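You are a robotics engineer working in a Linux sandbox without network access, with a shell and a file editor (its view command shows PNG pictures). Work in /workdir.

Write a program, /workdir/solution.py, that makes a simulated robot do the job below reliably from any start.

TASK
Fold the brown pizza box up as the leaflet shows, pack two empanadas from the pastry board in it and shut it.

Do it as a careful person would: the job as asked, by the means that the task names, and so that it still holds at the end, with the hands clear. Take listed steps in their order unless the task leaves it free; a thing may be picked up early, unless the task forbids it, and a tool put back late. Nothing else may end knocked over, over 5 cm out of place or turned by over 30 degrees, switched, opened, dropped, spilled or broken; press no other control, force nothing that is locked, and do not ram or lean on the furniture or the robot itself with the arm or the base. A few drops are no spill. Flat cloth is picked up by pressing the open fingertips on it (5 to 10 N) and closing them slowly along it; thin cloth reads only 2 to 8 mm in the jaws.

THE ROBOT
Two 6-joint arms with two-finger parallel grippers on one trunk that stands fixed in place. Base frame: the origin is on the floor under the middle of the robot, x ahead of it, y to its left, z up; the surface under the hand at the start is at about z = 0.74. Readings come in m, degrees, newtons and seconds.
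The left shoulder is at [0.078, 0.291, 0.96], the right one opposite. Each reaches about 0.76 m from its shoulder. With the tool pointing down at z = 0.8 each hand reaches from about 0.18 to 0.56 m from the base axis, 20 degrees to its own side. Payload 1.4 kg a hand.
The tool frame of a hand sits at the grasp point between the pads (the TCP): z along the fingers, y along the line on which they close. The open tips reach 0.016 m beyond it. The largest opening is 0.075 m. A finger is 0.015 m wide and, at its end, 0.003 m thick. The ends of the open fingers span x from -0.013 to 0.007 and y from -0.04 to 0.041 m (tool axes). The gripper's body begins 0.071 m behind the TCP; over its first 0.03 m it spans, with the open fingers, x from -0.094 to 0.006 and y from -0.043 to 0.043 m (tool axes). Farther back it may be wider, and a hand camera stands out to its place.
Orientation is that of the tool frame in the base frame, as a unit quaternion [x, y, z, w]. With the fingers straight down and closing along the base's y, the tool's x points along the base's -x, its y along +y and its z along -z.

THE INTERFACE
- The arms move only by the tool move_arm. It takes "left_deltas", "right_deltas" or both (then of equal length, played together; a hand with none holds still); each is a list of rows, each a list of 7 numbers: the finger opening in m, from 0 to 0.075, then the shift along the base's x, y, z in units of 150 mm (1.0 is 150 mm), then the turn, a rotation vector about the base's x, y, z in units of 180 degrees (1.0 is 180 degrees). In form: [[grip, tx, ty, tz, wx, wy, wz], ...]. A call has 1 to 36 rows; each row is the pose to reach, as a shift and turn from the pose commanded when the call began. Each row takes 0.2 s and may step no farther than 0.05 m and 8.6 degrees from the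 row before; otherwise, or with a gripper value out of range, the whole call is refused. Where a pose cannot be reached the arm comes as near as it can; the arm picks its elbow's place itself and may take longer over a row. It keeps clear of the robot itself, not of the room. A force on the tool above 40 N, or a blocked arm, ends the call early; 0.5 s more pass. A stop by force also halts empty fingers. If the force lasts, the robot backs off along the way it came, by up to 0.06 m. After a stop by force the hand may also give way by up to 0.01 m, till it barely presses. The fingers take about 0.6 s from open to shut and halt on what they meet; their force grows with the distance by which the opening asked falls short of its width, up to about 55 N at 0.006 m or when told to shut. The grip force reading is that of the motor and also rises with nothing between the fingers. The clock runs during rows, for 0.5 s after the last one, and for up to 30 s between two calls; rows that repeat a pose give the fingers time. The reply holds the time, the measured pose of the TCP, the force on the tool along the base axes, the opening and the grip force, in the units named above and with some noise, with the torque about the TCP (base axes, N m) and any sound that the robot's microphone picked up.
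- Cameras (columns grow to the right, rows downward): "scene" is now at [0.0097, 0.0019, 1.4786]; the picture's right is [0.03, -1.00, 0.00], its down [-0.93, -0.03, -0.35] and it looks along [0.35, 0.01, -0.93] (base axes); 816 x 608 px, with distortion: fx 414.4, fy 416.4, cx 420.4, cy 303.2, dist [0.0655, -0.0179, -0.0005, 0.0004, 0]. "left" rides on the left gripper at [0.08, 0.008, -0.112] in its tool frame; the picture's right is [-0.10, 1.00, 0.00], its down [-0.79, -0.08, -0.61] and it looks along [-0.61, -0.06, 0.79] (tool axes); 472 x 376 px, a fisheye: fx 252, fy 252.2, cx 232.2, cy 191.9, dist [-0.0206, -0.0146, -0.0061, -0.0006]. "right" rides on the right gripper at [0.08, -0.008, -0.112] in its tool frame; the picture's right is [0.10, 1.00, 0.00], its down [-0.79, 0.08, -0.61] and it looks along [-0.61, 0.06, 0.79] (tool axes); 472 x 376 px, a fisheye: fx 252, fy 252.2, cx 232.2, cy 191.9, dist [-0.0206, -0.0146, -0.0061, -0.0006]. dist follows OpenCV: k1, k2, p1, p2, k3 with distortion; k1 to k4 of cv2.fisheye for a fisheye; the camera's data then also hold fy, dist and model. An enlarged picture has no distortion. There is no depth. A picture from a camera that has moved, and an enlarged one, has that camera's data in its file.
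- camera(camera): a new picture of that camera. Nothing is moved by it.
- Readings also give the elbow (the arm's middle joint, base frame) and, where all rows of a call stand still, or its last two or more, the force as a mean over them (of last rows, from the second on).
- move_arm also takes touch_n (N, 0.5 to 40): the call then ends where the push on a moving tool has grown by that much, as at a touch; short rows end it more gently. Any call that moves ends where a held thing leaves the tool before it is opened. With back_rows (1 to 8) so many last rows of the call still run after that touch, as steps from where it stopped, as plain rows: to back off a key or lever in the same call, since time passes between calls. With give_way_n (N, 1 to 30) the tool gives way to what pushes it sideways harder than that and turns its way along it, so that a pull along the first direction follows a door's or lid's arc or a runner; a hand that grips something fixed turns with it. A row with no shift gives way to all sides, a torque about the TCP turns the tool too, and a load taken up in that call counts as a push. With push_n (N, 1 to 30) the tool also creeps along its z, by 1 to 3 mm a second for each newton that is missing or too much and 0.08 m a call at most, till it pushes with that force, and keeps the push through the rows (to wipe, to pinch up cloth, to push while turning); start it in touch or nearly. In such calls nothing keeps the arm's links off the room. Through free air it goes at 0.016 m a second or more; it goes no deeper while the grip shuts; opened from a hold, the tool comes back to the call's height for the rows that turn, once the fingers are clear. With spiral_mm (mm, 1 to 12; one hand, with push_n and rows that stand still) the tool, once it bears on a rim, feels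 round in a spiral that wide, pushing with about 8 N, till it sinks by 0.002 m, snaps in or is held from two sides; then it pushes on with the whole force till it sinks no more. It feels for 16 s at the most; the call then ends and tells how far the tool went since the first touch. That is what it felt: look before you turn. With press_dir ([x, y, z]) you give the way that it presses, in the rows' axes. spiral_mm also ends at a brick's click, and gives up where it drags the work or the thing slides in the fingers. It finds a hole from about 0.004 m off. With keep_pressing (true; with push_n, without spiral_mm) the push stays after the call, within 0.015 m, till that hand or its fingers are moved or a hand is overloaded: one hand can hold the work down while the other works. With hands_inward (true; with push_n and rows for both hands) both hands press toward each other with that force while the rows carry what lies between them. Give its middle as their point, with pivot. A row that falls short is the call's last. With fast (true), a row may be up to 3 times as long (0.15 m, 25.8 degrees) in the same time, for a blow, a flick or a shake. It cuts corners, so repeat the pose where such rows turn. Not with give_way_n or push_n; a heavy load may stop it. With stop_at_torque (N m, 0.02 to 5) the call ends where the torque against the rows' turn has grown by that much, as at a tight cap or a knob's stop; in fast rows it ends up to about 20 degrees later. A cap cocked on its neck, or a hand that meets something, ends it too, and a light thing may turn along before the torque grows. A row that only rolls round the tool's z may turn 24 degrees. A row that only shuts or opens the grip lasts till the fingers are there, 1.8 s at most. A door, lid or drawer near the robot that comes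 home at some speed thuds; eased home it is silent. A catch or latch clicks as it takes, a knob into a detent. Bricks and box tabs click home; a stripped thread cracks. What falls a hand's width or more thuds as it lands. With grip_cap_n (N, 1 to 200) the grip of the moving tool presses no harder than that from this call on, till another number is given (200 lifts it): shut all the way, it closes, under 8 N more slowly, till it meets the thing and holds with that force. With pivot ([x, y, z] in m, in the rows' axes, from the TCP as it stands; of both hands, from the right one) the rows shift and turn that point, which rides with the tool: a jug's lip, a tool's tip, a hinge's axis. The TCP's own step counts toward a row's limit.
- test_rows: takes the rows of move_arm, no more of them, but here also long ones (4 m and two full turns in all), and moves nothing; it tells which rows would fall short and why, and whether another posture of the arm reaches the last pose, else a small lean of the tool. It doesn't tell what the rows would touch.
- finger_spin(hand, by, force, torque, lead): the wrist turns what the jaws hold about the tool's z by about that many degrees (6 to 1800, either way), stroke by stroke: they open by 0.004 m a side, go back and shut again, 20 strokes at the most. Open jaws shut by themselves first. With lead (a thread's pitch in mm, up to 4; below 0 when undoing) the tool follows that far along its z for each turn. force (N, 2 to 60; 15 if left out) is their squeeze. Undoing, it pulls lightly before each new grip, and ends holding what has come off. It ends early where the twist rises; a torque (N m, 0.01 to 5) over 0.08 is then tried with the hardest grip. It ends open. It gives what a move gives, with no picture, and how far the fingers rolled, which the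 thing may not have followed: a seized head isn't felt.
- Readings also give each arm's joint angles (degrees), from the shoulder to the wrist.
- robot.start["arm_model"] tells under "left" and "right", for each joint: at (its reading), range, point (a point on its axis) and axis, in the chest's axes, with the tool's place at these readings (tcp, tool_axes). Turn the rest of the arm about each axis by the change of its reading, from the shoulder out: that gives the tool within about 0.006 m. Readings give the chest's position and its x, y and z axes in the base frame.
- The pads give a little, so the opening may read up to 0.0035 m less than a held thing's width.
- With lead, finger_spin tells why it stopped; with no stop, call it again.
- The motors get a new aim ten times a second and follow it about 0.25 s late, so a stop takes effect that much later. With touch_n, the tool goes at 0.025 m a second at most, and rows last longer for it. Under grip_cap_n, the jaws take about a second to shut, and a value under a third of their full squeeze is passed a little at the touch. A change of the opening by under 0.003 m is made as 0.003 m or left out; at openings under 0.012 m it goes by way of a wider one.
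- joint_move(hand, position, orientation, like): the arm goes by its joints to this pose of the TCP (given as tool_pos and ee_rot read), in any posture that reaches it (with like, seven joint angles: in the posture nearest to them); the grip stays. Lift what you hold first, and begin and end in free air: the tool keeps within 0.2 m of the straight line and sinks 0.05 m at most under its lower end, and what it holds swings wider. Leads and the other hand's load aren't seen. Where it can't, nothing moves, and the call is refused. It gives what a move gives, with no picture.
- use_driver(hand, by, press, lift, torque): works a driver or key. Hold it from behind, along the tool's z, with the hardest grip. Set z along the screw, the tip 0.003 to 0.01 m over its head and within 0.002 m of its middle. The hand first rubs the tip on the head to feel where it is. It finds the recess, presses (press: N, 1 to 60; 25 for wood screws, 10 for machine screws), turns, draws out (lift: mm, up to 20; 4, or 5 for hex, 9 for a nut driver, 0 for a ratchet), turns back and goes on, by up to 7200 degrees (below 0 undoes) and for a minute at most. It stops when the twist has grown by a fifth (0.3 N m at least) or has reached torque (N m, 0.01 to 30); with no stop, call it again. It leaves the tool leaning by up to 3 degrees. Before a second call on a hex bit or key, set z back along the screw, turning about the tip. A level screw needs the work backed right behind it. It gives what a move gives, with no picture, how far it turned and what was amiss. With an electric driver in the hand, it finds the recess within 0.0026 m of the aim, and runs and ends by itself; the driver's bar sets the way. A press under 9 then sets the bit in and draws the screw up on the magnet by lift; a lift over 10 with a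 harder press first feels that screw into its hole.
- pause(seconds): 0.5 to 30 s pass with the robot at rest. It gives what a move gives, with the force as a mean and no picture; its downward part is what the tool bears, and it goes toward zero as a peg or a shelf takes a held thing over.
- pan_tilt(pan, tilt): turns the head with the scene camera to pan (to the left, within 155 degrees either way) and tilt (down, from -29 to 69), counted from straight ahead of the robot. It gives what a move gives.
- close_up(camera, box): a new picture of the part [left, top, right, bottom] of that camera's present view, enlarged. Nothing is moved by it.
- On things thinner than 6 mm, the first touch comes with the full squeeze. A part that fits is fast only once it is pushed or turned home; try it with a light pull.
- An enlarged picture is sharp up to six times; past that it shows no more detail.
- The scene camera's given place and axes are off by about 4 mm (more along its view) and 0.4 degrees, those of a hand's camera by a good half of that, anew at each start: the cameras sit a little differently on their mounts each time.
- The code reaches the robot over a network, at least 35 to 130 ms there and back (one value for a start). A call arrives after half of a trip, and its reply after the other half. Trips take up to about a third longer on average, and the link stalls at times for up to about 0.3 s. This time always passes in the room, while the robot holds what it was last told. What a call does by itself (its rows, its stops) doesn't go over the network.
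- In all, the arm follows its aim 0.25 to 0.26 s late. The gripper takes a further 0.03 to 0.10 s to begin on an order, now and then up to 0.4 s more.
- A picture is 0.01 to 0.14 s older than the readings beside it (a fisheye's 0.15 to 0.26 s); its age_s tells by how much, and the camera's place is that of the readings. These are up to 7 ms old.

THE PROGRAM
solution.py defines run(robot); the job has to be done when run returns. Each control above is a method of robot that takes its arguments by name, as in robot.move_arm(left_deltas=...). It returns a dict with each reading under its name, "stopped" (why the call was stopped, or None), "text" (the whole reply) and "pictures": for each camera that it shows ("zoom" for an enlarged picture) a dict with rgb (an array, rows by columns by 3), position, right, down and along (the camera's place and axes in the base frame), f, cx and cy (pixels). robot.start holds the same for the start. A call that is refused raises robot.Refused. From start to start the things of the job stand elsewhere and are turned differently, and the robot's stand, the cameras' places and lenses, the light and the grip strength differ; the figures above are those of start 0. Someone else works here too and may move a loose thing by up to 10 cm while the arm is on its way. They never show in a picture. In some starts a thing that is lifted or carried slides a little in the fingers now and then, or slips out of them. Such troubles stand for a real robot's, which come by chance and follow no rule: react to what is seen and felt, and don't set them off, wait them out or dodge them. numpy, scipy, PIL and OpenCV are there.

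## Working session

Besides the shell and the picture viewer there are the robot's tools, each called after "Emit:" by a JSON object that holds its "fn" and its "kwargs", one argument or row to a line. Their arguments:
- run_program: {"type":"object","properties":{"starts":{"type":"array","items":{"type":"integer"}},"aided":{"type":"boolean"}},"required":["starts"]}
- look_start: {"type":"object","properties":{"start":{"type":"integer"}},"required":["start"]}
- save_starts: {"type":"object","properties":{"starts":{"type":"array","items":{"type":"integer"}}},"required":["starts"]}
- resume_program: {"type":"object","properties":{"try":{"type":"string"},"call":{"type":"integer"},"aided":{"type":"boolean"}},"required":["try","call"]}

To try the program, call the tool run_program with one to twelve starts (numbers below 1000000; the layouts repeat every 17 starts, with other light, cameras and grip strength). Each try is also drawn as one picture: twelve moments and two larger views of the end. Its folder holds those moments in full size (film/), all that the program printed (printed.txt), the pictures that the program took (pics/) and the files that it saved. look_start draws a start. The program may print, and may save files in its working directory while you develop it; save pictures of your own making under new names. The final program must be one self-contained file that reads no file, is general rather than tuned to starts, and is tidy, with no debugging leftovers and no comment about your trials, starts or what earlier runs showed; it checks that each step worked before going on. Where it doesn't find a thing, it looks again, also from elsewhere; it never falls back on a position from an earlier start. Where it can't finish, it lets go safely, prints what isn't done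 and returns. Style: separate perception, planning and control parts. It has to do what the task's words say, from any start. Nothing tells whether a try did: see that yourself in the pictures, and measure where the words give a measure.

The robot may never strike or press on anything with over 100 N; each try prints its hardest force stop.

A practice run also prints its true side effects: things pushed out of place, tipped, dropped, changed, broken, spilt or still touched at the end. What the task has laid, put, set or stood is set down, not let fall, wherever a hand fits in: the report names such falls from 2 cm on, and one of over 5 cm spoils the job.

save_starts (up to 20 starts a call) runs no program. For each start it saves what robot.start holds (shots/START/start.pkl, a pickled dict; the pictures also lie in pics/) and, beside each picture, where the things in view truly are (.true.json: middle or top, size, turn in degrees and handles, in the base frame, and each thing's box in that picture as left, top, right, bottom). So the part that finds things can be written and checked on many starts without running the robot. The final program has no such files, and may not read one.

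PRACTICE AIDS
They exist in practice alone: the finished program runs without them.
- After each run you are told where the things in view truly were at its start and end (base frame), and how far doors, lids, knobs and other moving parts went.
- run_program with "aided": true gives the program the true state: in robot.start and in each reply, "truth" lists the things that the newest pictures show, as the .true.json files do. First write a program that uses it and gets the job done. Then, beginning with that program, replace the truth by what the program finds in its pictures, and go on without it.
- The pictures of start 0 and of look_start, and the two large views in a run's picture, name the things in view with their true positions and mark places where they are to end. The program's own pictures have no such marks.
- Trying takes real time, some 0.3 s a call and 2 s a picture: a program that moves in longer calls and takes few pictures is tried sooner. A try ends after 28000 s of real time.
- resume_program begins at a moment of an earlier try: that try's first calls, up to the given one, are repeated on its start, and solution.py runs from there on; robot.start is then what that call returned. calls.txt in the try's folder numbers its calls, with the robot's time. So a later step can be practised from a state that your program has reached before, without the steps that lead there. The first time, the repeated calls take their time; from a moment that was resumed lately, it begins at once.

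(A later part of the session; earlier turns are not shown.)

```bash
cd /workdir; cat dev/mk.sh; cat dev/lib1.py
```

```text
#!/bin/bash
cd /workdir; cat dev/lib1.py dev/clear.py dev/flat.py dev/cal1.py dev/prim.py "$@" > solution.py
import numpy as np, pickle, cv2, time
from scipy.spatial.transform import Rotation as Rot
from scipy.optimize import least_squares
np.set_printoptions(precision=1, suppress=True, linewidth=170)
_LOG = []
def log(*a):
    with open('log.txt', 'a') as f: print(*a, file=f)
DOWN = np.diag([-1., 1., -1.]); MM = 1e-3; TABLE = 0.740; CARD = 0.003
J6 = [0, 1, 3, 4, 5, 6]
def rodr(a, t):
    K = np.array([[0, -a[2], a[1]], [a[2], 0, -a[0]], [-a[1], a[0], 0]]); return np.eye(3)+np.sin(t)*K+(1-np.cos(t))*(K@K)
def rot(axis, deg):
    a = np.asarray({'x': (1, 0, 0), 'y': (0, 1, 0), 'z': (0, 0, 1)}[axis] if isinstance(axis, str) else axis, float)
    return rodr(a/np.linalg.norm(a), np.radians(deg))
def rvec(R): return Rot.from_matrix(R).as_rotvec()
def rexp(v):
    n = np.linalg.norm(v); return np.eye(3) if n < 1e-12 else rodr(v/n, n)
def project(c, P):
    d = np.asarray(P)-np.asarray(c['position']); x = d@np.asarray(c['right']); y = d@np.asarray(c['down']); z = d@np.asarray(c['along'])
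    m = c.get('model')
    if m == 'fisheye':
        r = np.hypot(x, y)+1e-12; t = np.minimum(np.arctan2(r, z), 1.35); k = c['dist']; td = t*(1+k[0]*t**2+k[1]*t**4+k[2]*t**6+k[3]*t**8); a, b = x/r*td, y/r*td
    else:
        a, b = x/z, y/z
        if m == 'radial':
            k = c['dist']; r2 = a*a+b*b; f = 1+k[0]*r2+k[1]*r2**2+k[4]*r2**3
            a, b = a*f+2*k[2]*a*b+k[3]*(r2+2*a*a), b*f+k[2]*(r2+2*b*b)+2*k[3]*a*b
    return c['cx']+c['f']*a, c['cy']+c.get('fy', c['f'])*b
class Kin:
    def __init__(s, start, name):
        m = start['arm_model'][name]; o = np.array(start['chest position']); A = np.array(start['chest axes']).T
        s.at = np.radians(np.array(m['at'])[J6]); s.lim = np.radians(np.array(m['range'])[J6])
        s.pt = np.array(m['point'])[J6]@A.T+o; ax = np.array(m['axis'])[J6]@A.T; s.ax = ax/np.linalg.norm(ax, axis=1)[:, None]
        s.p0 = A@np.array(m['tcp'])+o; s.R0 = Rot.from_matrix(A@np.array(m['tool_axes']).T).as_matrix()
    def fk(s, q, full=False):
        R = np.eye(3); t = np.zeros(3); P = []; A = []
        for i in range(6):
            P.append(R@s.pt[i]+t); A.append(R@s.ax[i])
            Q = rodr(s.ax[i], q[i]-s.at[i]); t = t+R@(s.pt[i]-Q@s.pt[i]); R = R@Q
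        p = R@s.p0+t; R = R@s.R0
        if not full: return p, R
        P = np.array(P); A = np.array(A)
        return p, R, np.vstack([np.cross(A, p-P).T, A.T]), P
    def ik(s, p, R, q=None, lim=None):
        q = (s.at if q is None else q).copy(); lim = s.lim if lim is None else lim
        for it in range(80):
            p1, R1, J, _ = s.fk(q, True); e = np.r_[p-p1, 0.2*rvec(R@R1.T)]; J[3:] *= 0.2
            if np.linalg.norm(e) < 3e-5: return q, True
            d = np.linalg.solve(J.T@J+2e-5*np.eye(6), J.T@e); d *= min(1, 0.3/np.abs(d).max())
            q1 = np.clip(q+d, lim[:, 0], lim[:, 1])
            if np.abs(q1-q).max() < 1e-5: break
            q = q1
        return q, False
LAG = np.radians([.42, .9, 1.0, .9, .95, .95]); SAG = np.radians([0, .1, .15, .1, 0, 0]); PLAY = np.radians([.2, .05, .05, .25, .25, .7])
STIFF = np.array([80, 80, 80, 10, 10, 10.])
class Unreachable(Exception): pass
class Arm:
    W = np.zeros(6); ff = np.zeros(6)
    def __init__(s, name, r):
        s.name = name; s.kin = Kin(r, name); s.off = np.zeros(6); s.mount = np.zeros(3); s.side = np.zeros(6); s.read(r)
        s.cp, s.cR, s.g = s.p.copy(), s.R.copy(), min(0.075, s.open); s.qd = s.q.copy(); s.obs = []; s.extra = np.zeros((2, 6))
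    def read(s, r):
        n = s.name
        s.p = np.array(r[n+'_tool_pos']); s.R = Rot.from_quat(r[n+'_ee_rot']).as_matrix()
        s.tq = np.array(r[n+'_wrist_torque']); s.f = np.array(r.get(n+'_mean force', r[n+'_contact_force'])); s.open = r[n+'_opening']; s.gf = r[n+'_grip_force']
        s.q = s.kin.ik(s.p, s.R, np.radians(np.array(r[n+'_joint angles'])[J6]), s.kin.lim+[-.2, .2])[0]
    def link(s): return s.q+s.off-PLAY*s.side
    def pose(s): return s.kin.fk(s.link())
    def force(s, r):
        p, R, J, _ = s.kin.fk(s.link(), True); Jt = J[:3]+np.cross(J[3:].T, R@r).T
        return np.linalg.lstsq(Jt.T/STIFF[:, None], s.qd+s.ff-s.link(), rcond=None)[0]
    def goal(s): return s.kin.fk(s.qd)
    def solve(s, p, R, q):
        q, ok = s.kin.ik(p, R, q, s.kin.lim+s.off[:, None]+np.radians([2.5, -2.5]))
        if not ok: raise Unreachable(f'{s.name} {p*1000} {np.degrees(q)}')
        return q
    def path(s, wps, v, w):
        out = []; (p, R), g, q, W = s.goal(), s.g, s.qd, s.W
        for i, wp in enumerate(wps):
            wp = list(wp)+[None]*(5-len(wp)); W1 = wp[4] if wp[4] is not None else W if wp[0] is None else np.zeros(6)
            p1 = p if wp[0] is None else np.asarray(wp[0], float); R1 = R if wp[1] is None else wp[1]; g1 = g if wp[2] is None else wp[2]
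            rv = rvec(R1@R.T)
            n = wp[3] or max(1, int(np.ceil(max(np.linalg.norm(p1-p)/(v*0.2), np.degrees(np.linalg.norm(rv))/(w*0.2))-1e-6)))
            ts = np.arange(1, n+1)/n
            if i == len(wps)-1 and not wp[3] and max(np.linalg.norm(p1-p)/0.008, np.linalg.norm(rv)/0.03) > n: ts = np.r_[ts[:-1], 1-np.array([.45, .12, 0])/n]
            for t in ts:
                q = s.solve(p+(p1-p)*t, rexp(rv*t)@R, q); out.append((q, g+(g1-g)*t if g1 > -0.5 and g > -0.5 else g1, W+(W1-W)*t))
            p, R, g, W = p1, R1, g1, W1
        return out
    def commands(s, path):
        out = []
        for q, g, W in path:
            ff = s.kin.fk(q, True)[2].T@W/STIFF
            s.side = np.clip(s.side+(q-s.qd)/np.radians(0.05), -1, 1); s.qd = q; s.g = g; s.W = W; s.ff = ff
            s.qc = q+ff-s.off+(s.lag(q)+PLAY)*s.side-SAG
            out.append((*s.kin.fk(s.qc), float(np.clip(g, 0, 0.075))))
        return out
    def load(s, q):
        p, R, J, P = s.kin.fk(q, True)
        pts = np.array([(P[1]+P[2])/2, P[2], (P[2]+P[3])/2, P[3], P[4], p+R@[-0.04, 0, -0.11]]); m = np.array([1.0, 0.5, 0.6, 0.4, 0.4, 0.9]); first = np.array([1, 1, 2, 2, 3, 5])
        return np.array([9.8*(m*(first >= i))@(np.cross(pts-P[i], [0, 0, -1.])@J[3:, i]) for i in range(6)])
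    def lag(s, q):
        ex = np.where(s.side > 0, s.extra[0], s.extra[1])
        return np.radians([.42, 0, 0, .6, .9, .95]+np.array([0, .17, .19, .5, .5, 0])*np.abs(s.load(q)))+ex
    def rows(s, cmds):
        rows = [[g]+((p-s.cp)/0.15).tolist()+(rvec(R@s.cR.T)/np.pi).tolist() for p, R, g in cmds]
        s.cp, s.cR = cmds[-1][:2]
        return rows
class Bot:
    def __init__(s, robot):
        s.r = robot; s.h = {n: Arm(n, robot.start) for n in ('left', 'right')}; s.n = 0; s.last = robot.start
        s.scene = {k: v for k, v in robot.start['pictures']['scene'].items() if k != 'rgb'}
    def __getstate__(s): return {k: v for k, v in s.__dict__.items() if k not in ('r', 'last')}
    def call(s, name, **k):
        k.pop('_', None)
        r = getattr(s.r, name)(**k); s.n += 1; s.last = r
        if 'left_tool_pos' in r:
            for h in s.h.values(): h.read(r)
        for t in r.get('truth', []):
            if t['name'] == 'brown pizza box': s.tbox = t
        return r
    def move(s, left=None, right=None, v=0.15, w=25, **opt):
        ps = {n: s.h[n].path(x, v, w) for n, x in (('left', left), ('right', right)) if x is not None}
        r = s.play(ps, **opt); s.save(str(s.n), False); return r
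    def play(s, ps, **opt):
        N = max(len(x) for x in ps.values())
        for x in ps.values(): x += [x[-1]]*(N-len(x))
        if 'DRY' in globals():
            cl = min((clearance(*[arm_points(h.kin, *(ps[n][i][:2] if n in ps else (h.qd, h.g))) for n, h in s.h.items()]), i) for i in range(N))
            if cl[0] < 0.02: print('call', s.n+1, 'clear %.0f row %d/%d' % (cl[0]*1000, cl[1], N))
        raw = {n: [(s.h[n].cp, s.h[n].cR, s.h[n].g)]+s.h[n].commands(x) for n, x in ps.items()}; cs = {n: [] for n in ps}
        for i in range(N):
            m = max(int(max(np.linalg.norm(x[i+1][0]-x[i][0])/0.048, np.degrees(np.linalg.norm(rvec(x[i+1][1]@x[i][1].T)))/8.3))+1 for x in raw.values())
            for n, x in raw.items():
                (p0, R0, g0), (p1, R1, g1) = x[i], x[i+1]
                cs[n] += [(p0+(p1-p0)*k/m, rexp(rvec(R1@R0.T)*k/m)@R0, g1) for k in range(1, m+1)]
        for a in range(0, len(cs[n]), 36):
            r = s.call('move_arm', **{n+'_deltas': s.h[n].rows(x[a:a+36]) for n, x in cs.items()}, **opt)
            if r['stopped'] or 'short' in r['text']:
                log('STOP', r['stopped'], [l for l in r['text'].split('\n') if 'short' in l])
                if 'held thing' not in (r['stopped'] or ''): raise RuntimeError('stop')
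                keep = {n: (h.qd, h.g, h.W) for n, h in s.h.items() if n not in ps and np.any(h.W)}
                s.resync()
                if keep: s.play({n: [x]*3 for n, x in keep.items()})
                return r
        for n in ps:
            h = s.h[n]
            with open('k.txt', 'a') as f: print(*np.r_[h.q-h.qc, h.kin.fk(h.q, True)[2].T@np.r_[h.f, h.tq]].round(4), file=f)
        for l in r['text'].split('\n'):
            if l.split(':')[0].split('_')[0].split(' ')[0] not in ('clock', 'left', 'right', 'chest', 'head', 'stops'): log('TEXT', l)
        return r
    def resync(s):
        for h in s.h.values(): h.cp, h.cR = h.p.copy(), h.R.copy(); h.qd = h.link(); h.W = np.zeros(6); h.ff = np.zeros(6)
    def settle(s, name, tol=1.2, n=3):
        h = s.h[name]
        for it in range(n):
            e = h.qd-h.link(); (p, R), (pg, Rg) = h.pose(), h.goal()
            if it == 0:
                with open('fr.txt', 'a') as f: print(name, *np.r_[h.load(h.qd), h.side, np.degrees(h.lag(h.qd)+e*h.side)].round(3), file=f)
            if np.linalg.norm(p-pg) < tol*MM and np.linalg.norm(rvec(R@Rg.T)) < 0.012: break
            for j in range(6):
                if abs(e[j]) < np.radians([.08, .08, .1, .15, .15, .3][j]): continue
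                if abs(h.side[j]) == 1: h.extra[int(h.side[j] < 0), j] = np.clip(h.extra[int(h.side[j] < 0), j]+0.8*e[j]*h.side[j], -0.012, 0.02)
                if e[j]*h.side[j] > 0 or abs(e[j]) > np.radians([.15, .15, .2, .3, .3, .6][j]): h.side[j] = np.sign(e[j])
            s.play({name: [(h.qd, h.g, h.W)]*2})
    def zoom(s, P, half=70):
        u, v = project(s.scene, np.asarray(P, float)); hx, hy = half, half*608/816
        u = np.clip(u, hx, 816-hx); v = np.clip(v, hy, 608-hy)
        return s.call('close_up', camera='scene', box=[int(u-hx), int(v-hy), int(u+hx), int(v+hy)])['pictures']['zoom']
    def hzoom(s, name, P, half=45):
        h = s.h[name]; p, R = h.pose(); sg = 1 if name == 'left' else -1
        A = np.array([[-0.10*sg, 1, 0], [-0.79, -0.08*sg, -0.61], [-0.61, -0.06*sg, 0.79]])@R.T
        c = dict(position=p+R@[0.08, 0.008*sg, -0.112], right=A[0], down=A[1], along=A[2], model='fisheye', f=252, cx=232, cy=190, dist=[-.0206, -.0146, -.0061, 0])
        u, v = project(c, np.asarray(P, float)); hx, hy = half, half*376/472
        u = np.clip(u, hx, 472-hx); v = np.clip(v, hy, 376-hy)
        return s.call('close_up', camera=name, box=[int(u-hx), int(v-hy), int(u+hx), int(v+hy)])['pictures']['zoom']
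    def look(s, cam):
        pic = s.call('camera', camera=cam)['pictures'][cam]
        if cam == 'scene': s.scene = {k: v for k, v in pic.items() if k != 'rgb'}
        return pic
    def angles(s):
        t = {x['name'].replace('brown pizza box', 'B').strip(): x for x in s.last.get('truth', [])}
        return ' '.join(f"{''.join(w[0] for w in k[2:].split()).upper() if ' ' in k[2:] else k[2:]}={x['now']:.1f}" for k, x in sorted(t.items()) if 'now' in x and k[0] == 'B' and abs(x['now']) > 0.45) + (f" |{np.round(s.loc(np.array(t["B"]["centre"]))).astype(int)}{t["B"]["yaw"]:.0f},{t["B"]["tilt"]}" if 'B' in t else '')
    # box frame helpers (mm, z above the table)
    def W(s, u, v, z): return s.c+s.B@np.array([u, v, z])*MM
    def loc(s, P): return s.B.T@(P-s.c)/MM
    def aim(s, cam, lu=0, lv=0):
        t = np.hypot(lu, lv); return s.B@(rot((-lv, lu, 0), t) if t else np.eye(3))@rot('z', cam-180)@DOWN
    def at(s, uvz, R, g=0., finger=0, n=None, F=(0, 0, 0), cmd=None):
        F = s.B@np.asarray(F, float); r = R@tip(g, finger)
        return (s.W(*uvz)-r, R, g if cmd is None else cmd, n, np.r_[F, np.cross(r, F)])
    def rep(s, tag, name, finger=0):
        h = s.h[name]; p, R = h.pose(); pg, Rg = h.goal()
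        log(f"{s.n} {tag} {name[0]} tip{s.loc(p+R@tip(h.open if finger else 0, finger))} goal{s.loc(pg+Rg@tip(h.g if h.g >= 0 else h.open, finger)).round().astype(int)} F{s.B.T@h.force(tip(h.open, finger))} o{h.open*1000:.0f}/{h.gf:.0f} {s.angles()}")
    def save(s, tag, say=True):
        pickle.dump(s, open(f'ck_{tag}.pkl', 'wb')) if False else pickle.dump(dict(bot={k: v for k, v in s.__getstate__().items() if k != 'h'}, h={n: {k: (v if k != 'kin' else v.__dict__) for k, v in h.__dict__.items()} for n, h in s.h.items()}), open(f'ck_{tag}.pkl', 'wb'))
        if say: log('CHECKPOINT', tag, 'call', s.n)
    @staticmethod
    def load(robot, path):
        d = pickle.load(open(path, 'rb')); s = Bot.__new__(Bot); s.__dict__.update(d['bot']); s.r = robot; s.last = robot.start; s.h = {}
        for n, x in d['h'].items():
            h = s.h[n] = Arm.__new__(Arm); h.__dict__.update(x); h.kin = Kin.__new__(Kin); h.kin.__dict__.update(x['kin'])
        return s
def tip(g=0., finger=0): return np.array([0.0035, finger*g/2, 0.016])
```

```bash
cd /workdir; cat dev/prim.py dev/plan.py dev/p2.py dev/clear.py dev/cal1.py dev/flat.py
```

```text
def sync(b,cam='scene',P=(0,40,20)):
    if cam=='scene': pic=b.zoom(b.W(*P),95)
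    else: pic=b.look(cam)
    T={t['name']:t for t in b.last['truth']}; t=b.tbox
    ax=[np.array(T[k]['pivot']) for k in ('brown pizza box front wall','brown pizza box back wall') if k in T]
    b.c=np.r_[t['centre'][:2],TABLE]; b.B=rot('z',t['yaw'])
    if len(ax)==2: d=ax[1]-ax[0]; b.B=rot('z',(t['yaw']+np.degrees(np.arctan2(-d[0],d[1])))/2)
    log(b.n,'sync',b.c*1000,t['yaw'],b.angles()); return pic
def side_of(b,R,n): return 1 if R[:,1]@(b.B@np.r_[n[0],n[1],0])>0 else -1
def press(b,uv,R,N,z=3,top=70):
    return [b.at((*uv,top),R),b.at((*uv,z+8),R),b.at((*uv,z),R,n=2),b.at((*uv,z),R,n=3,F=(0,0,-N))]
def rise(b,name,dz=70):
    p,R=b.h[name].goal(); return [(p,R,None,2),(p+[0,0,dz*MM],R)]
def cs(d): return np.cos(np.radians(d)),np.sin(np.radians(d))
class Flap:
    def __init__(s,b,name,c,n,L,R): s.b,s.name,s.c,s.n,s.L,s.R=b,name,np.array(c,float),np.array(n,float),L,R; s.f=side_of(b,R,n)
    def tilt(s,t): return rot(s.b.B@np.cross(np.r_[s.n,0],[0,0,1]),t)@s.R
    def inner(s,a,z,t,g,n=None,N=0,cmd=None): return s.b.at((*(s.c-s.n*a),z),s.tilt(t),g*MM,-s.f,n,(0,0,-N),None if cmd is None else cmd*MM)
    def go(s,tag,wps,**k): s.b.move(**{s.name:wps},**k); s.b.rep(tag,s.name,-s.f)
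    def face(s,a,ph,r):
        c,k=cs(ph); return np.array([a+r*c+1.5*k,r*k-1.5*c-1.5])
    def span(s,a,ph,t):
        c,k=cs(t); P=s.face(a,ph,np.linspace(0,s.L,90)); ok=P[1]*c-P[0]*k>0; ok[-1]=True
        return (P[0]*c+P[1]*k)[ok].max()
    def roll(s,a,ph,d):
        E=s.face(a,ph,s.L); return np.degrees(np.arctan2(E[1],E[0])-np.arcsin(min(1,d/np.hypot(*E))))
    def angle(s,a,t,g):
        ph=np.arange(0,181.); return float(ph[np.argmin(np.abs(np.array([s.span(a,p,t) for p in ph])-g))])
    def opening(s): return s.b.h[s.name].open*1000+0.7
    def step(s,tag,wps,**k):
        b=s.b; b.move(**{s.name:wps},**k); h=b.h[s.name]; p,R=h.pose(); A,B=[b.loc(p+R@tip(h.open,f)) for f in (-s.f,s.f)]
        t=[x['now'] for x in b.last['truth'] if x['name']=='brown pizza box '+s.part and 'now' in x]; bx=b.loc(np.array(b.tbox['centre']))[:2]@s.n if hasattr(b,'tbox') else 0
        log(f"{b.n} {tag} A{(A[:2]-s.c)@s.n:.0f},{A[2]:.1f} B{(B[:2]-s.c)@s.n:.0f},{B[2]:.1f} o{h.open*1000:.0f}/{h.gf:.0f} ={t[0] if t else -1:.0f} bx{bx:.0f}")
        s.true=t[0] if t else -1; return (s.c-A[:2])@s.n
    def release(s,a,t,g,N=25):
        s.a=a; s.step('rel',[s.inner(a,3,t,min(75,g+25),3,N),s.inner(a,3,t*.6,75,2,N*.6),s.inner(a,9,t*.3,75,2)])
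    def first(s,N=29,tmax=30,top=50):
        b,L=s.b,s.L; a=68-L; t0=-3
        transit(b,s.name,s.inner(a,70,0,75)); sync(b,s.name); b.move(**{s.name:[s.inner(a,10,t0,75)]}); b.settle(s.name)
        s.step('down',[s.inner(a,3,t0,75,2),s.inner(a,3,t0,75,3,N)])
        ar=s.step('shut',[s.inner(a,3,t0,75,1,N,-1000),s.inner(a,3,-1.8,68,7,N,-1000)],grip_cap_n=7)
        a=s.opening()-L; s.c=s.c+s.n*(a-ar)
        while s.roll(a,top,0)>tmax: top-=1
        w=[s.inner(a,3,-1.8,a+L,2,N,-1000)]
        for ph in np.linspace(0,top,6)[1:]: t=s.roll(a,ph,0); g=s.span(a,ph,t); w.append(s.inner(a,3,t,g,1,N,-1000))
        s.step(f' {ph:.0f} t{t:.0f} g{g:.0f}',w,grip_cap_n=24)
        s.release(a,t,g,16); b.move(**{s.name:[s.inner(a,80,0,75)]},grip_cap_n=200)
def reach(b,name,wps,margin=5):
    h=b.h[name]; out=[]; p,R=wps[0][:2]; d=p-h.kin.pt[0]; az=np.arctan2(d[1],d[0])
    q=h.kin.at.copy(); lim=h.kin.lim+h.off[:,None]+np.radians([margin,-margin])
    for w in wps:
        q,ok=h.kin.ik(w[0],w[1],q,lim)
        if not ok: return None
        qc=q+h.kin.fk(q,True)[2].T@w[4]/STIFF
        if np.any(qc<lim[:,0]-0.03) or np.any(qc>lim[:,1]+0.03): return None
        out.append((arm_points(h.kin,q,max(0,w[2])),arm_points(h.kin,qc,max(0,w[2]))))
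        if any(np.any((a[0][:,2]>0.88)&(a[0][:,0]<0.195)) for a in out[-1]): return None
    return out
def leans(cams,us,vs,cam0,u0=0,v0=0): return [(abs(c-cam0)/60+np.hypot(u-u0,v-v0)/20,c,u,v) for c in cams for u in us for v in vs if np.hypot(u,v)<=42]
def choose(b,work,hold,need=0.018):
    """work, hold: (hand, [(cost, key, waypoints)]); the cheapest pair whose arms keep clear of each other."""
    cache={}
    def shapes(name,c):
        if id(c) not in cache: cache[id(c)]=reach(b,name,c[2])
        return cache[id(c)]
    best=(-1,None,None)
    for cost,w,k in sorted(((w[0]+k[0],w,k) for w in work[1] for k in hold[1]),key=lambda x:x[0]):
        A=shapes(work[0],w); B=A and shapes(hold[0],k)
        if not B: continue
        cl=1
        for a in A[::-1]:
            cl=min(cl,clearance(a[0],B[-1][0]),clearance(a[1],B[-1][1]))
            if cl<=best[0]: break
        if cl>best[0]: best=(cl,w[1],k[1])
        if cl>=need: break
    log('choose',f'{best[0]*1000:.0f}',best[1:],len(cache)); return best[1:]
def now(b,part):
    t=[x['now'] for x in b.last.get('truth',[]) if x['name']=='brown pizza box '+part and 'now' in x]; return t[0] if t else -1
class Sweep:
    def __init__(s,b,name,c,n,L,R,part): s.b,s.name,s.c,s.n,s.L,s.R,s.part=b,name,np.array(c,float),np.array(n,float),L,R,part
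    def at(s,x,z,n=None,F=(0,0)): return s.b.at((*(s.c+s.n*x),z),s.R,0.,0,n,(*(s.n*F[0]),F[1]))
    def push(s,ph,radial,tang): c,k=cs(ph); return -radial*c-tang*k,-radial*k+tang*c
    def arc(s,ph,r,T,n=None): c,k=cs(ph); return s.at(r*c+3*k,2+r*k-2*c,n,s.push(ph-8,0,T))
    def keys(s): return [s.at(s.L+14,2),s.at(s.L,10,F=(-5,2)),s.arc(100,s.L*.72,4),s.arc(150,s.L*.72,5)]
    def where(s):
        p,R=s.b.h[s.name].pose(); P=s.b.loc(p+R@tip()); return (P[:2]-s.c)@s.n,P[2]
    def go(s,tag,wps,**k):
        b=s.b; b.move(**{s.name:wps},**k); h=b.h[s.name]; x,z=s.where(); F=b.B.T@h.force(tip()); bx=b.loc(np.array(b.tbox['centre']))
        log(f"{b.n} {tag} {x:.0f},{z:.0f} F{F[:2]@s.n:.1f},{F[2]:.1f} ={now(b,s.part):.0f} bx{bx[0]:.0f},{bx[1]:.0f},{b.tbox['yaw']:.0f}"); return x,z
    def near(s): return [s.at(s.L+14,75),s.at(s.L+14,9)]
    def run(s,res=11,N=6,T=2.8,last=172,hold=5):
        L=s.L; r=0.72*L; d=L*cs(res)[1]
        s.go('down',[s.at(L+14,0,3,(0,-1)),s.at(L+3,0,3,(-2,-1)),s.at(L+3,0,3,(-N,0))])
        for phs in ((22,34),(46,58),(70,)):
            x,z=s.go(f'up{phs[-1]}',[s.at(L*cs(p)[0]+4,L*cs(p)[1]-d,2,s.push(p,N*min(1,(85-p)/45),T)) for p in phs])
        T=T/0.72; goal=75
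        for i in range(10):
            ph=np.degrees(np.arccos(min(1,(x-4)/L)) if x>4 else np.arctan2(z-3,x-3))
            if i: T=np.clip(T+0.6*np.radians(goal-ph)*r*(0.17+0.33*cs(ph)[0]**2),1,8)
            if ph>last-18: break
            goal=min(ph+26,last-8); x,z=s.go(f' {ph:.0f}>{goal:.0f} T{T:.1f}',[s.arc(goal,r,T,3)])
        s.go('flat',[s.arc(last,r,T+1,3),(None,None,None,1)]); s.b.call('pause',seconds=hold)
    def leave(s):
        L=s.L; r=.72*L; s.go('leave',[s.at(-r*.7,r*.8,2,(0,-1)),s.at(-r*.3,r,3),s.at(14,r,3),s.at(16,L+35)])
def joint_path(h,qs,g):
    out=[]; q0=h.qd
    for q in qs:
        (p0,R0),(p1,R1)=h.kin.fk(q0),h.kin.fk(q); n=int(max(np.linalg.norm(p1-p0)/0.036,np.abs(q-q0).max()/0.11))+1
        ts=np.arange(1,n+1)/n
        if q is qs[-1]: ts=np.r_[ts[:-1],1-np.array([.45,.12,0])/n]
        out+=[(q0+(q-q0)*t,g,np.zeros(6)) for t in ts]; q0=q
    return out
def lift(b,name,z=95):
    h=b.h[name]; p,R=h.goal(); dz=z*MM+TABLE-(p+R@tip())[2]
    if dz>0.004: b.move(**{name:[(p,R,None,2 if np.any(h.W) else 1),(p+[0,0,dz],R)]})
def transit(b,name,wp):
    h=b.h[name]; o=b.h['right' if name=='left' else 'left']; other=arm_points(o.kin,o.qd,max(0,o.g)); lift(b,name)
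    q1=h.solve(wp[0],wp[1],h.kin.at); out=np.array([1 if name=='left' else -1,0,0,0,0,0])*0.45
    def up(q,dz): p,R=h.kin.fk(q); return h.kin.ik(p+[0,0,dz],R,q)[0]
    best=(-1,None)
    for via in ([],[up((h.qd+q1)/2,0.07)],[q1+out],[h.qd+out,q1+out],[up(h.qd+out,0.08),up(q1+out,0.08)]):
        path=joint_path(h,via+[q1],wp[2]); pts=[arm_points(h.kin,x[0],wp[2]) for x in path]
        cl=min(min(clearance(a,other),a[0][:,2].min()-TABLE-0.055) for a in pts)
        if cl>best[0]: best=(cl,path)
        if cl>=min(0.02,clearance(pts[-1],other)-0.003,pts[-1][0][:,2].min()-TABLE-0.058): break
    b.play({name:best[1]})
def park(b,name): transit(b,name,(np.array([0.3,0.36 if name=='left' else -0.25,0.93]),DOWN,0.))
def station(b,work,hold,N,first):
    """Choose the two poses, put the holding hand down and bring the working hand over its start."""
    w,k=choose(b,work,hold); h=b.h[hold[0]]; P=press(b,k[:2],b.aim(*k[2:]),N,top=80)
    if np.linalg.norm(h.goal()[0]-P[-1][0])>0.002 or not np.any(h.W):
        lift(b,work[0]); park(b,work[0]); transit(b,hold[0],P[0]); b.move(**{hold[0]:P[1:]})
    transit(b,work[0],first(w)); return w
def holds(b,name,spots,N,cams=None):
    sg=1 if name=='left' else -1; cams=cams or ((90,135,180,240) if sg>0 else (120,180,230,270,320))
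    return name,[(c0+i*0.3,(u,v,c,lu,lv),[b.at((u,v,3),b.aim(c,lu,lv),F=(0,0,-N))]) for i,(u,v) in enumerate(spots) for c0,c,lu,lv in leans(cams,(-20,0,15),(10*sg,25*sg),180-45*sg,-10,15*sg)]
def ear_path(b,su,sv,R,angles,r=38,z=24):
    out=[]
    for e in angles:
        c,k=cs(e); d=np.array([-su*k,sv*c]); t=np.array([-su*c,-sv*k]); P=np.array([81.5*su,73.5*sv])+r*d-5*t
        out.append(b.at((*P,z),R,0.,0,2,(*(t*(1.0 if e>0 else 0)),0)))
    return out
def ear(b,su,sv,start=-22,last=168):
    name,other=('right','left') if sv<0 else ('left','right'); part=('right' if su>0 else 'left')+(' front ear' if sv<0 else ' back ear')
    W=[(c0,(c,lu,lv),ear_path(b,su,sv,b.aim(c,lu,lv),(start,90,last))) for c0,c,lu,lv in leans((90,115,135) if sv<0 else (230,250,270),(-15,0,10),(0,15*sv,28*sv),180+90*sv)]
    top=lambda w:ear_path(b,su,sv,b.aim(*w),(start,),z=85)[0]
    R=b.aim(*station(b,(name,W),holds(b,other,[(0,-sv*95)],20),20,top))
    b.move(**{name:[ear_path(b,su,sv,R,(start,))[0][:3]]}); b.settle(name,n=1)
    for A in (np.linspace(start,90,6)[1:],np.linspace(90,last,5)[1:]):
        b.move(**{name:ear_path(b,su,sv,R,A)}); log(b.n,part,A[-1],now(b,part),b.loc(b.h[name].pose()[0]+R@tip()))
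    b.move(**{name:ear_path(b,su,sv,R,(140,110,80,60))+[ear_path(b,su,sv,R,(60,),z=85)[0][:3]]})
class Front:
    def __init__(s,b,R,name='right'): s.b,s.R,s.name=b,R,name; s.f=side_of(b,R,(0,1))
    def at(s,v,z,g,f,n=None,F=(0,0),t=0,cmd=None): return s.b.at((0,v,z),rot(s.b.B[:,0],t)@s.R,g*MM,f*s.f,n,(0,*F),cmd)
    def go(s,tag,wps,f=1,**k):
        b=s.b; b.move(**{s.name:wps},**k); h=b.h[s.name]; p,R=h.pose(); r=tip(h.open,f*s.f); P=b.loc(p+R@r); F=b.B.T@h.force(r)
        log(f"{b.n} {tag} {P[1]:.0f},{P[2]:.0f} F{F[1]:.1f},{F[2]:.1f} o{h.open*1000:.0f}/{h.gf:.0f} ="+' '.join(f'{now(b,k):.0f}' for k in ('front wall','wall top','inner wall','left side','right side','left front ear','right front ear'))+(' '+b.last['text'].split('sound')[1][:40] if 'sound' in b.last['text'] else '')); return P[1:]
    def edge(s,ph,N,T,n=2,g=45,f=-1,t=7,d=0): c,k=cs(ph); return s.at(-76.5-91*c,91*k-d,g,f,n,(N*c+T*k,-N*k+T*c),t)
    def over(s,ps,g,T,n=2,r=31):
        c,k=cs(ps); c2,k2=cs(ps/2); return s.at(-76.5+6.6*k2+r*k-3*c,44.7+6.6*c2+r*c+2*k,g,1,n,(T*c,-T*k))
    def keys(s): return [s.at(-182,0,0,0),s.over(0,0,4),s.over(90,50,5),s.over(175,10,0)]
    def roll(s):
        s.b.move(**{s.name:[s.at(-182,9,0,0)]}); s.b.settle(s.name,n=1)
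        s.go('down',[s.at(-182,0,0,0,3,(0,-1)),s.at(-171,0,0,0,3,(2,-1)),s.at(-171,0,0,0,3,(5,0))],0)
        s.go('in',[s.edge(p,N,1.2,2,0,0,0,6) for p,N in ((10,5),(18,5),(27,4))],0)
        s.go('up',[s.edge(p,N,1.6,2,0,0,0,d) for p,N,d in ((38,3,7),(50,2,9))],0)
        s.go('up',[s.edge(p,1,2,2,0,0,0,12) for p in (62,74,86)],0)
        for ps,g,T in ((20,0,3.5),(45,25,4),(70,50,4.5),(95,50,5),(120,46,5),(140,36,4),(160,24,2),(175,13,0)): s.go(f'ps{ps}',[s.over(ps,g,T,3)])
def ear_path(b,su,sv,key,angles,r=45,z=11,scoop=14):
    out=[]
    for e in angles:
        c,k=cs(e); d=np.array([-su*k,sv*c]); t=np.array([-su*c,-sv*k]); P=np.array([81.5*su,73.5*sv])+r*d-4*t
        R=b.aim(key[0],*(np.array(key[1:])-scoop*t))
        out.append(b.at((*P,z),R,0.,0,2,(*(t*(1.0 if e>0 else 0)),0)))
    return out
def ear(b,su,sv,start=-20,last=168):
    name,other=('right','left') if sv<0 else ('left','right'); part=('right' if su>0 else 'left')+(' front ear' if sv<0 else ' back ear')
    W=[(c0,(c,lu,lv),ear_path(b,su,sv,(c,lu,lv),(start,65),z=85,scoop=0)+ear_path(b,su,sv,(c,lu,lv),(start,90,last))) for c0,c,lu,lv in leans((90,115,125,135,150) if sv<0 else (230,250,270),(-10,0,6,14,22),(0,12*sv,-8*sv),180+90*sv)]
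    top=lambda w:ear_path(b,su,sv,w,(start,),z=85,scoop=0)[0]
    w=station(b,(name,W),holds(b,other,[(0,-sv*95)],20),20,top)
    b.move(**{name:[ear_path(b,su,sv,w,(start,))[0][:3]]}); b.settle(name,n=1)
    for A in (np.linspace(start,90,6)[1:],np.linspace(90,last,5)[1:]):
        b.move(**{name:ear_path(b,su,sv,w,A)}); b.rep(part,name)
    b.move(**{name:ear_path(b,su,sv,w,(145,120,95,75))+[ear_path(b,su,sv,w,(65,),z=85,scoop=0)[0][:3]]}); log(b.angles())
    return w
def side(b,sg,res,peak=152):
    part='right side' if sg>0 else 'left side'
    mk=lambda v,c,lu,lv: Sweep(b,'left',(81.5*sg,v),(sg,0),43.2,b.aim(c,lu,lv),part)
    W=[(c0+abs(v-10)/50,(v,c,lu,lv),mk(v,c,lu,lv).keys()) for v in (10,40) for c0,c,lu,lv in leans((90,135,180,225,270) if sg>0 else (70,90,270),(0,12*sg),(0,15,30),90,8*sg)]
    f=mk(*station(b,('left',W),holds(b,'right',[(0,-15),(-20*sg,-15),(0,-40),(-20*sg,-40)],24),24,lambda w:mk(*w).near()[0]))
    b.move(left=f.near()[1:]); b.settle('left',n=1); f.run(res=res,last=142,hold=0.5)
    for N in (8,11,14,17,20):
        c,k=cs(peak); x,z=f.go(f'N{N}',[f.at(33*c+1.5*k,1.5+33*k-1.5*c,3,(-N*.25,-N))])
        if now(b,part)>peak-2: break
    f.leave()
def repush(b,su,w,v=-35):
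    R=b.aim(*w); name='right'
    b.move(right=[b.at((116*su,v,80),R),b.at((112*su,v,32),R),b.at((86*su,v,32),R,n=3),b.at((83*su,v,32),R,n=3,F=(-3*su,0,0))]); b.rep('push',name)
    b.move(right=[b.at((87*su,v,32),R,n=3),b.at((100*su,v,34),R,n=3),b.at((100*su,v,85),R)]); log(b.angles())
def front(b):
    W=[(c0,(c,lu,lv),Front(b,b.aim(c,lu,lv)).keys()) for c0,c,lu,lv in leans((180,),(-25,-12,0),(0,),180)]
    f=Front(b,b.aim(*station(b,('right',W),holds(b,'left',[(0,35),(0,50)],24),24,lambda w:Front(b,b.aim(*w)).at(-182,85,0,0))))
    sync(b,'right'); b.save('prefront'); f.roll(); b.zoom(b.W(0,-60,20),50)
    f.go('shut',[f.over(180,9,0,4)[:2]+(-1,4)],grip_cap_n=20); b.zoom(b.W(0,-60,20),50)
    f.go('open',[f.at(-73,20,40,0,3),f.at(-73,90,40,0)],grip_cap_n=200); b.look('right'); log(b.angles()); b.save('front')
from scipy.spatial import cKDTree
def _box(x,y,z,d=12):
    ax=[np.linspace(a,b,max(2,int(np.ceil((b-a)/d))+1)) for a,b in (x,y,z)]; G=np.stack(np.meshgrid(*ax,indexing='ij'),-1); m=np.ones(G.shape[:3],bool); m[1:-1,1:-1,1:-1]=False
    return G[m]
def _tube(x,r,z0,z1): return np.array([(x+r*np.cos(a),r*np.sin(a),z) for a in np.arange(0,6.28,0.35) for z in np.arange(z0,z1+1,12)])
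BODY=np.vstack([_box((-94,6),(-43,43),(-101,-71)),_tube(-44,42,-190,-105),_box((55,103),(-28,28),(-140,-98)),_box((0,55),(-20,20),(-140,-115))])*MM
FINGER=np.array([(x,th,z) for z,x0,t in ((16,1,2),(4,-7,3.5),(-8,-16,5),(-20,-27,8),(-32,-40,13),(-44,-55,18),(-56,-72,22)) for x in np.linspace(x0,6,2+int((6-x0)/14)) for th in (0,t)])*MM
def hand_points(p,R,g):
    f=FINGER+[0,g/2,0]; return np.vstack([BODY,f,f*[1,-1,1]])@R.T+p
def arm_points(kin,q,g):
    p,R,_,P=kin.fk(q,True); w=p+R@[-0.044,0,-0.19]; t=np.linspace(0,1,9)[:,None]
    return hand_points(p,R,g),np.vstack([P[1]+(P[2]-P[1])*t,P[2]+(P[3]-P[2])*t,P[3]+(w-P[3])*t[::2]])
def clearance(a,b,r=0.04):
    ta,tb=cKDTree(a[0]),cKDTree(b[0])
    return min(ta.query(b[0],distance_upper_bound=0.15)[0].min(),ta.query(b[1])[0].min()-r,tb.query(a[1])[0].min()-r,cKDTree(a[1]).query(b[1])[0].min()-2*r)
def coarse(rgb,cam,R,c):
    img=cv2.GaussianBlur(card_image(rgb),(0,0),1.5); P0,N0,E=outline_samples(8); best=(-1e9,)
    o=np.asarray(cam['position']); P=P0@R.T+c; N=N0@R.T
    ui=np.stack(project(cam,P-0.004*N),1); uo=np.stack(project(cam,P+0.004*N),1); m=np.array([cam['cx'],cam['cy']])
    for a in np.arange(-8,8.1,2):
        M=rot('z',a)[:2,:2]
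        for dx in range(-32,33,3):
            dy=np.arange(-32,33,3)[:,None]; A=(ui-m)@M.T+m; B=(uo-m)@M.T+m
            s=np.clip(sample(img,A[:,0]+dx+0*dy,A[:,1]+dy)-sample(img,B[:,0]+dx+0*dy,B[:,1]+dy),-1,2).sum(1)
            if s.max()>best[0]: best=(s.max(),a,dx,dy[s.argmax(),0])
    _,a,dx,dy=best
    Q=rexp(np.array(cam['along'])*np.radians(a)+np.array(cam['down'])*dx/cam['f']-np.array(cam['right'])*dy/cam['f'])
    return Q@R,o+Q@(c-o)
def observe(b,name):
    h=b.h[name]; cam=b.look(name); c0=b.W(0,0,3); R0=b.B
    R,c=coarse(cam['rgb'],cam,R0,c0); R,c,i=fit_pose(cam['rgb'],cam,R,c,6,(8,6,4,3,2))
    Q=R0@R.T; h.obs.append(dict(q=h.q.copy(),side=h.side.copy(),p=c0+Q@(h.p-c),R=Q@h.R,n=i['n']))
def calibrate(h):
    pri=np.r_[[0.04]*6,[0.002]*3,[0.004]*3]
    def res(x):
        out=[]
        for o in h.obs:
            p,R=h.kin.fk(o['q']+x[:6]-PLAY*o['side']); p=p+R@x[6:9]; R=R@rexp(x[9:12])
            out.append(np.r_[(o['p']-p)*1000,np.degrees(rvec(o['R']@R.T))*3])
        return np.array(out)
    x=least_squares(lambda x:np.r_[res(x).ravel(),0.7*x/pri],np.zeros(12),x_scale=pri).x
    h.qd=h.qd+x[:6]-h.off; h.off=x[:6]; h.mount=x[6:9]
    log(h.name,'off',np.degrees(h.off),'mount',h.mount*1000,'rms',res(x).std(0),[o['n'] for o in h.obs])
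PARK={'left':[0.3,0.45,0.95],'right':[0.3,-0.3,0.95]}
def begin(robot):
    b=Bot(robot); T={t['name']:t for t in robot.start['truth']}; t=T['brown pizza box']
    b.c=np.r_[t['centre'][:2],TABLE]; b.B=rot('z',t['yaw'])
    b.move(left=[(PARK['left'],DOWN)],right=[(PARK['right'],DOWN)])
    for name,poses in (('left',[((-20,40,90),90,0,20),((20,20,70),170,-10,0),((-40,0,70),240,0,0),((0,60,80),130,-20,10)]),('right',[((-20,-50,90),140,0,-25),((-10,-30,70),200,-15,-25),((-40,-60,70),290,-10,-20),((-20,-80,80),230,-20,-20)])):
        for uvz,cam,lu,lv in poses:
            b.move(**{name:[b.at(uvz,b.aim(cam,lu,lv),0.075)]}); b.settle(name,n=1); observe(b,name)
        calibrate(b.h[name]); b.move(**{name:[(b.h[name].goal()[0]+[0,0,0.04],),(PARK[name],DOWN)]})
    return b
HALF = [(0,-167.6),(27.1,-167.6),(29.2,-170.6),(60.4,-170.6),(62.3,-167.6),(75.9,-167.6),(79,-119.7),(83,-119.7),None,(84.3,-120),(84.3,-129.2),(112.6,-129.2),(122.4,-109.5),(122.4,-73.6),(124.7,-73.6),(124.7,73.6),(122.4,73.6),(122.4,103.4),(112.6,123.2),(84.3,123.2),None,(84.5,127.3),(91.3,131.3),(98.5,139.3),(105.5,149.8),(112,164.2),(112,241.5),(77.3,254.8),(77.3,262.5),(72.3,262.5),(60.4,296.3),(0,296.3)]
def outline_samples(step=4.):
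    P,N,E=[],[],[]
    for i,(a,b) in enumerate(zip(HALF[:-1],HALF[1:])):
        if a is None or b is None: continue
        a,b=np.array(a,float),np.array(b,float); L=np.linalg.norm(b-a)
        if L<7: continue
        t=(b-a)/L; n=np.array([t[1],-t[0]]); k=max(1,int((L-4)/step))
        for d in 2+(L-4)*(np.arange(k)+.5)/k:
            for s in (1,-1):
                p=a+t*d; P.append([s*p[0]/1000,p[1]/1000,0.0]); N.append([s*n[0],n[1],0]); E.append(i)
    return np.array(P),np.array(N),np.array(E)
def card_image(rgb):
    f=rgb.astype(np.float32)
    return np.sqrt(f[...,1]+4)
def sample(img,x,y): return cv2.remap(img,x.astype(np.float32),y.astype(np.float32),cv2.INTER_LINEAR,borderMode=cv2.BORDER_REPLICATE)
def find_edges(img,cam,P,N,reach):
    uv=np.stack(project(cam,P),1); e=1e-3
    t=np.stack(project(cam,P+e*np.cross([0,0,1.],N)),1)-uv; t/=np.linalg.norm(t,axis=1)[:,None]
    n=np.stack([t[:,1],-t[:,0]],1); n*=np.sign(((np.stack(project(cam,P+e*N),1)-uv)*n).sum(1))[:,None]
    s=np.arange(-reach-1,reach+1.01,.5)
    prof=sum(sample(img,uv[:,:1]+n[:,:1]*s+k*t[:,:1],uv[:,1:]+n[:,1:]*s+k*t[:,1:]) for k in (-1,0,1))/3
    g=prof[:,:-4]-prof[:,4:]; s=s[2:-2]
    j=np.clip(np.argmax(g*(1-0.3*np.abs(s)/reach),1),1,len(s)-2); i=np.arange(len(j))
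    a,b,c=g[i,j-1],g[i,j],g[i,j+1]; off=np.clip(0.5*(a-c)/np.minimum(a-2*b+c,-1e-6),-1,1)
    d=s[j]+0.5*off; H,W=img.shape
    ok=(b>0.8)&(uv[:,0]>4)&(uv[:,1]>4)&(uv[:,0]<W-5)&(uv[:,1]<H-5)&((P-cam['position'])@np.asarray(cam['along'])>0.02)
    return uv+n*d[:,None],n,ok,b
def fit_pose(rgb,cam,R,c,dof=6,reaches=(20,12,8,4,3,2),mask=None):
    """Pose (R,c) of the blank's top face in the frame of cam's given data."""
    img=cv2.GaussianBlur(card_image(rgb),(0,0),0.7); P0,N0,E=outline_samples()
    idx=[0,1,5] if dof==3 else list(range(6))
    for reach in reaches:
        q,n,ok,b=find_edges(img,cam,P0@R.T+c,N0@R.T,reach)
        if mask is not None: ok&=sample(mask.astype(np.float32),q[:,:1],q[:,1:])[:,0]<0.01
        for it in range(4):
            P=P0@R.T+c; res=((q-np.stack(project(cam,P),1))*n).sum(1); J=[]
            for k in idx:
                d=np.eye(3)[k] if k<3 else np.cross(np.eye(3)[k-3],P-c)
                J.append(((np.stack(project(cam,P+1e-5*d),1)-np.stack(project(cam,P),1))*n).sum(1)/1e-5)
            J=np.array(J).T; w=ok/(1+(res/max(0.4,reach/(3+2*it)))**2)**2
            x=np.zeros(6); x[idx]=np.linalg.solve((J.T*w)@J+np.eye(len(idx))*10,(J.T*w)@res)
            c=c+x[:3]; R=Rot.from_rotvec(x[3:]).as_matrix()@R
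    inl=ok&(np.abs(res)<1)
    return R,c,dict(n=int(inl.sum()),rms=float(np.sqrt(np.mean(res[inl]**2))),res=res,inl=inl,E=E,P=P,J=J)
```

```bash
cd /workdir; for f in e30 e32 e33 e43; do echo "## $f"; cat dev/$f.py; done; ls runs | tail -20; ls start0 start0/pics; cat dev/dry.py
```

```text
## e30
def front(b):
    W=[(c0,(c,lu,lv),Front(b,b.aim(c,lu,lv)).keys()) for c0,c,lu,lv in leans((180,),(-25,-12,0),(0,),180)]
    f=Front(b,b.aim(*station(b,('right',W),holds(b,'left',[(0,35),(0,50)],24),24,lambda w:Front(b,b.aim(*w)).at(-182,85,0,0))))
    sync(b,'right'); f.roll(); b.zoom(b.W(0,-60,20),50)
    f.go('shut',[f.over(180,9,0,4)[:2]+(-1,4)],grip_cap_n=20); b.zoom(b.W(0,-60,20),50)
    f.go('open',[f.at(-73,20,40,0,3),f.at(-73,90,40,0)],grip_cap_n=200); b.look('right'); log(b.angles()); b.save('front')
def run(robot):
    b=Bot.load(robot,'/workdir/runs/009_start16/ck_cal.pkl')
    for c,n,L,cam,nm in (((0,-123),(0,-1),44.6,180,'inner wall'),((81.5,0),(1,0),43.2,90,'right side'),((77.3,200),(1,0),34.7,90,'right lid wing'),((0,262.5),(0,1),33.8,180,'lid flap'),((-77.3,200),(-1,0),34.7,90,'left lid wing'),((-81.5,20),(-1,0),43.2,90,'left side')):
        f=Flap(b,'left',c,n,L,b.aim(cam,0,0)); f.part=nm; f.first(tmax=30 if nm=='inner wall' else 26)
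    transit(b,'left',b.at((0,330,150),b.aim(130))); sync(b,P=(0,100,20)); b.save('six')
## e32
def run(robot):
    b=Bot.load(robot,'/workdir/runs/037_start16/ck_six.pkl')
    side(b,1,9); side(b,-1,14); lift(b,'left'); sync(b,'left'); b.save('sides')
    for su in (1,-1): ear(b,su,1)
    for su in (1,-1): w=ear(b,su,-1); repush(b,su,w)
    b.save('ears'); front(b)
## e33
def front(b):
    W=[(c0,(c,lu,lv),Front(b,b.aim(c,lu,lv)).keys()) for c0,c,lu,lv in leans((180,),(-25,-12,0),(0,),180)]
    f=Front(b,b.aim(*station(b,('right',W),holds(b,'left',[(0,35),(0,50)],24),24,lambda w:Front(b,b.aim(*w)).at(-182,85,0,0))))
    sync(b,'right'); b.save('prefront'); f.roll(); b.save('rolled')
    f.go('down',[f.at(-72,14,18,0,3,(0,-4)),f.at(-72,7,18,0,3,(0,-5))]); b.hzoom('right',b.W(0,-70,10),90)
    for cap in (12,20,30,45):
        f.go(f'shut{cap}',[f.at(-73,7,10,0,6,cmd=-1)],grip_cap_n=cap)
        if 'click' in b.last['text']: break
    b.hzoom('right',b.W(0,-70,10),90)
    f.go('open',[f.at(-73,8,40,0,3),f.at(-73,90,40,0)],grip_cap_n=200); b.look('right'); log(b.angles()); b.save('front')
def run(robot):
    b=Bot.load(robot,'/workdir/runs/039_start16/ck_169.pkl')
    w=ear(b,-1,-1,start=-48); repush(b,-1,w)
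    b.save('ears'); front(b)
## e43
def tipat(f,H,ph,r,N,T,n=2,t=0,d=0,g=0):
    c,k=cs(ph); return f.at(H[0]-r*c-2*k,H[1]+r*k-1.5*c-d,g,1,n,(N*c+T*k,-N*k+T*c),t)
def run(robot):
    b=Bot.load(robot,'/workdir/runs/040_start16/ck_prefront.pkl'); f=Front(b,b.aim(180,-12,0)); H=(-121,3); G=(-76.5,1.5)
    b.move(right=[f.at(-182,9,0,0)]); b.settle('right',n=1)
    f.go('down',[f.at(-182,0,0,0,3,(0,-1)),f.at(-171,0,0,0,3,(2,-1)),f.at(-171,0,0,0,3,(6,0))],0)
    f.go('in',[tipat(f,H,p,48,6,2.4,d=5) for p in (17,27,37)],0)
    f.go('in',[f.at(-150,24,0,0,2,(5,-1)),f.at(-138,22,0,0,2,(4,-1)),f.at(-124,20,0,0,2,(3.5,-1))],0)
    for p,T in ((110,5),(130,6),(150,7),(165,8),(175,10)): f.go(f'a{p}',[tipat(f,H,p,18,0,T,3)],0)
    b.hzoom('right',b.W(0,-110,10),70)
    f.go('off',[tipat(f,H,p,19,0,T,2) for p,T in ((150,3),(120,1),(90,0))]+[f.at(-145,18,0,0,3)],0); b.hzoom('right',b.W(0,-110,10),70); b.save('creased')
    f.go('down',[f.at(-140,8,0,0,4,t=16),f.at(-134,0,0,0,3,(0,-1),16),f.at(-123,0,0,0,3,(2,-1),16),f.at(-123,0,0,0,3,(6,0),16)],0)
    for ps in ((8,16),(26,38),(52,68),(84,)): f.go(f'b{ps[-1]}',[tipat(f,G,p,45,6*max(0,1-p/60),3.2,2,16,2) for p in ps],0)
    f.go('off',[tipat(f,G,60,43,0,0,3,12),f.at(-118,34,0,0,2,t=8),f.at(-112,62,0,0,3)],0); b.save('raised')
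    f.go('over',[f.at(-80,62,50,1,4)]+[tipat(f,G,p,60,0,2.5,g=50) for p in (100,114,126)])
    for ps,g,T in ((100,50,4),(120,46,5),(140,36,4),(160,26,3)): f.go(f'ps{ps}',[f.over(ps,g,T,3)])
    b.save('rolled'); f.go('shut',[f.at(-73,14,10,0,8,(0,-4),cmd=-1)],grip_cap_n=35); b.hzoom('right',b.W(0,-70,10),110)
    f.go('open',[f.at(-73,14,20,0,4)]); f.go('open',[f.at(-73,14,34,0,4)]);  b.hzoom('right',b.W(0,-70,10),110); b.save('open')
031_start16
032_start16
033_start16
034_start16
035_start16
036_start16
037_start16
038_start16
039_start16
040_start16
041_start16
042_start16
043_start16
044_start16
045_start16
046_start16
047_start16
048_start16
049_start16
050_start16
start0:
pics

start0/pics:
000_left.json
000_left.png
000_right.json
000_right.png
000_scene.json
000_scene.png
import sys,pickle,json,os,numpy as np
st=int(sys.argv[1]); os.makedirs('/tmp/dry',exist_ok=True); src=open('/workdir/solution.py').read(); os.chdir('/tmp/dry'); open('log.txt','w')
G={}; exec(compile(src,'solution.py','exec'),G); Rot=G['Rot']
start=pickle.load(open(f'/workdir/shots/{st}/start.pkl','rb')); start['truth']=json.load(open(f'/workdir/shots/{st}/pics/000_scene.true.json'))['things']
class Fake:
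    Refused=Exception
    def __init__(s): s.start=start; s.t=0; s.n=0
    def reply(s,b):
        r=dict(start); r['text']=''; r['truth']=start['truth']
        for n,h in b.h.items():
            q=h.qd-h.off+G['PLAY']*h.side; p,R=h.kin.fk(q); r[n+'_tool_pos']=p; r[n+'_ee_rot']=Rot.from_matrix(R).as_quat(); r[n+'_joint angles']=np.insert(np.degrees(q),2,0); r[n+'_opening']=h.g if h.g>=0 else 0.066
        r['pictures']=dict(start['pictures'],zoom=start['pictures']['scene']); return r
    def __getattr__(s,name):
        def f(**k):
            b=sys._getframe(1).f_locals['s']; s.n+=1
            if name=='move_arm': s.t+=0.6+0.2*len(k.get('left_deltas') or k['right_deltas'])
            return s.reply(b)
        return f
G['DRY']=True; G['truth']=lambda b,k:(_ for _ in ()).throw(IndexError()); G['observe']=lambda *a,**k:None; G['calibrate']=lambda *a,**k:None; G['DRY']=True
f=Fake(); G['run'](f); print('dry ok',f.n,'calls',round(f.t),'s')
```

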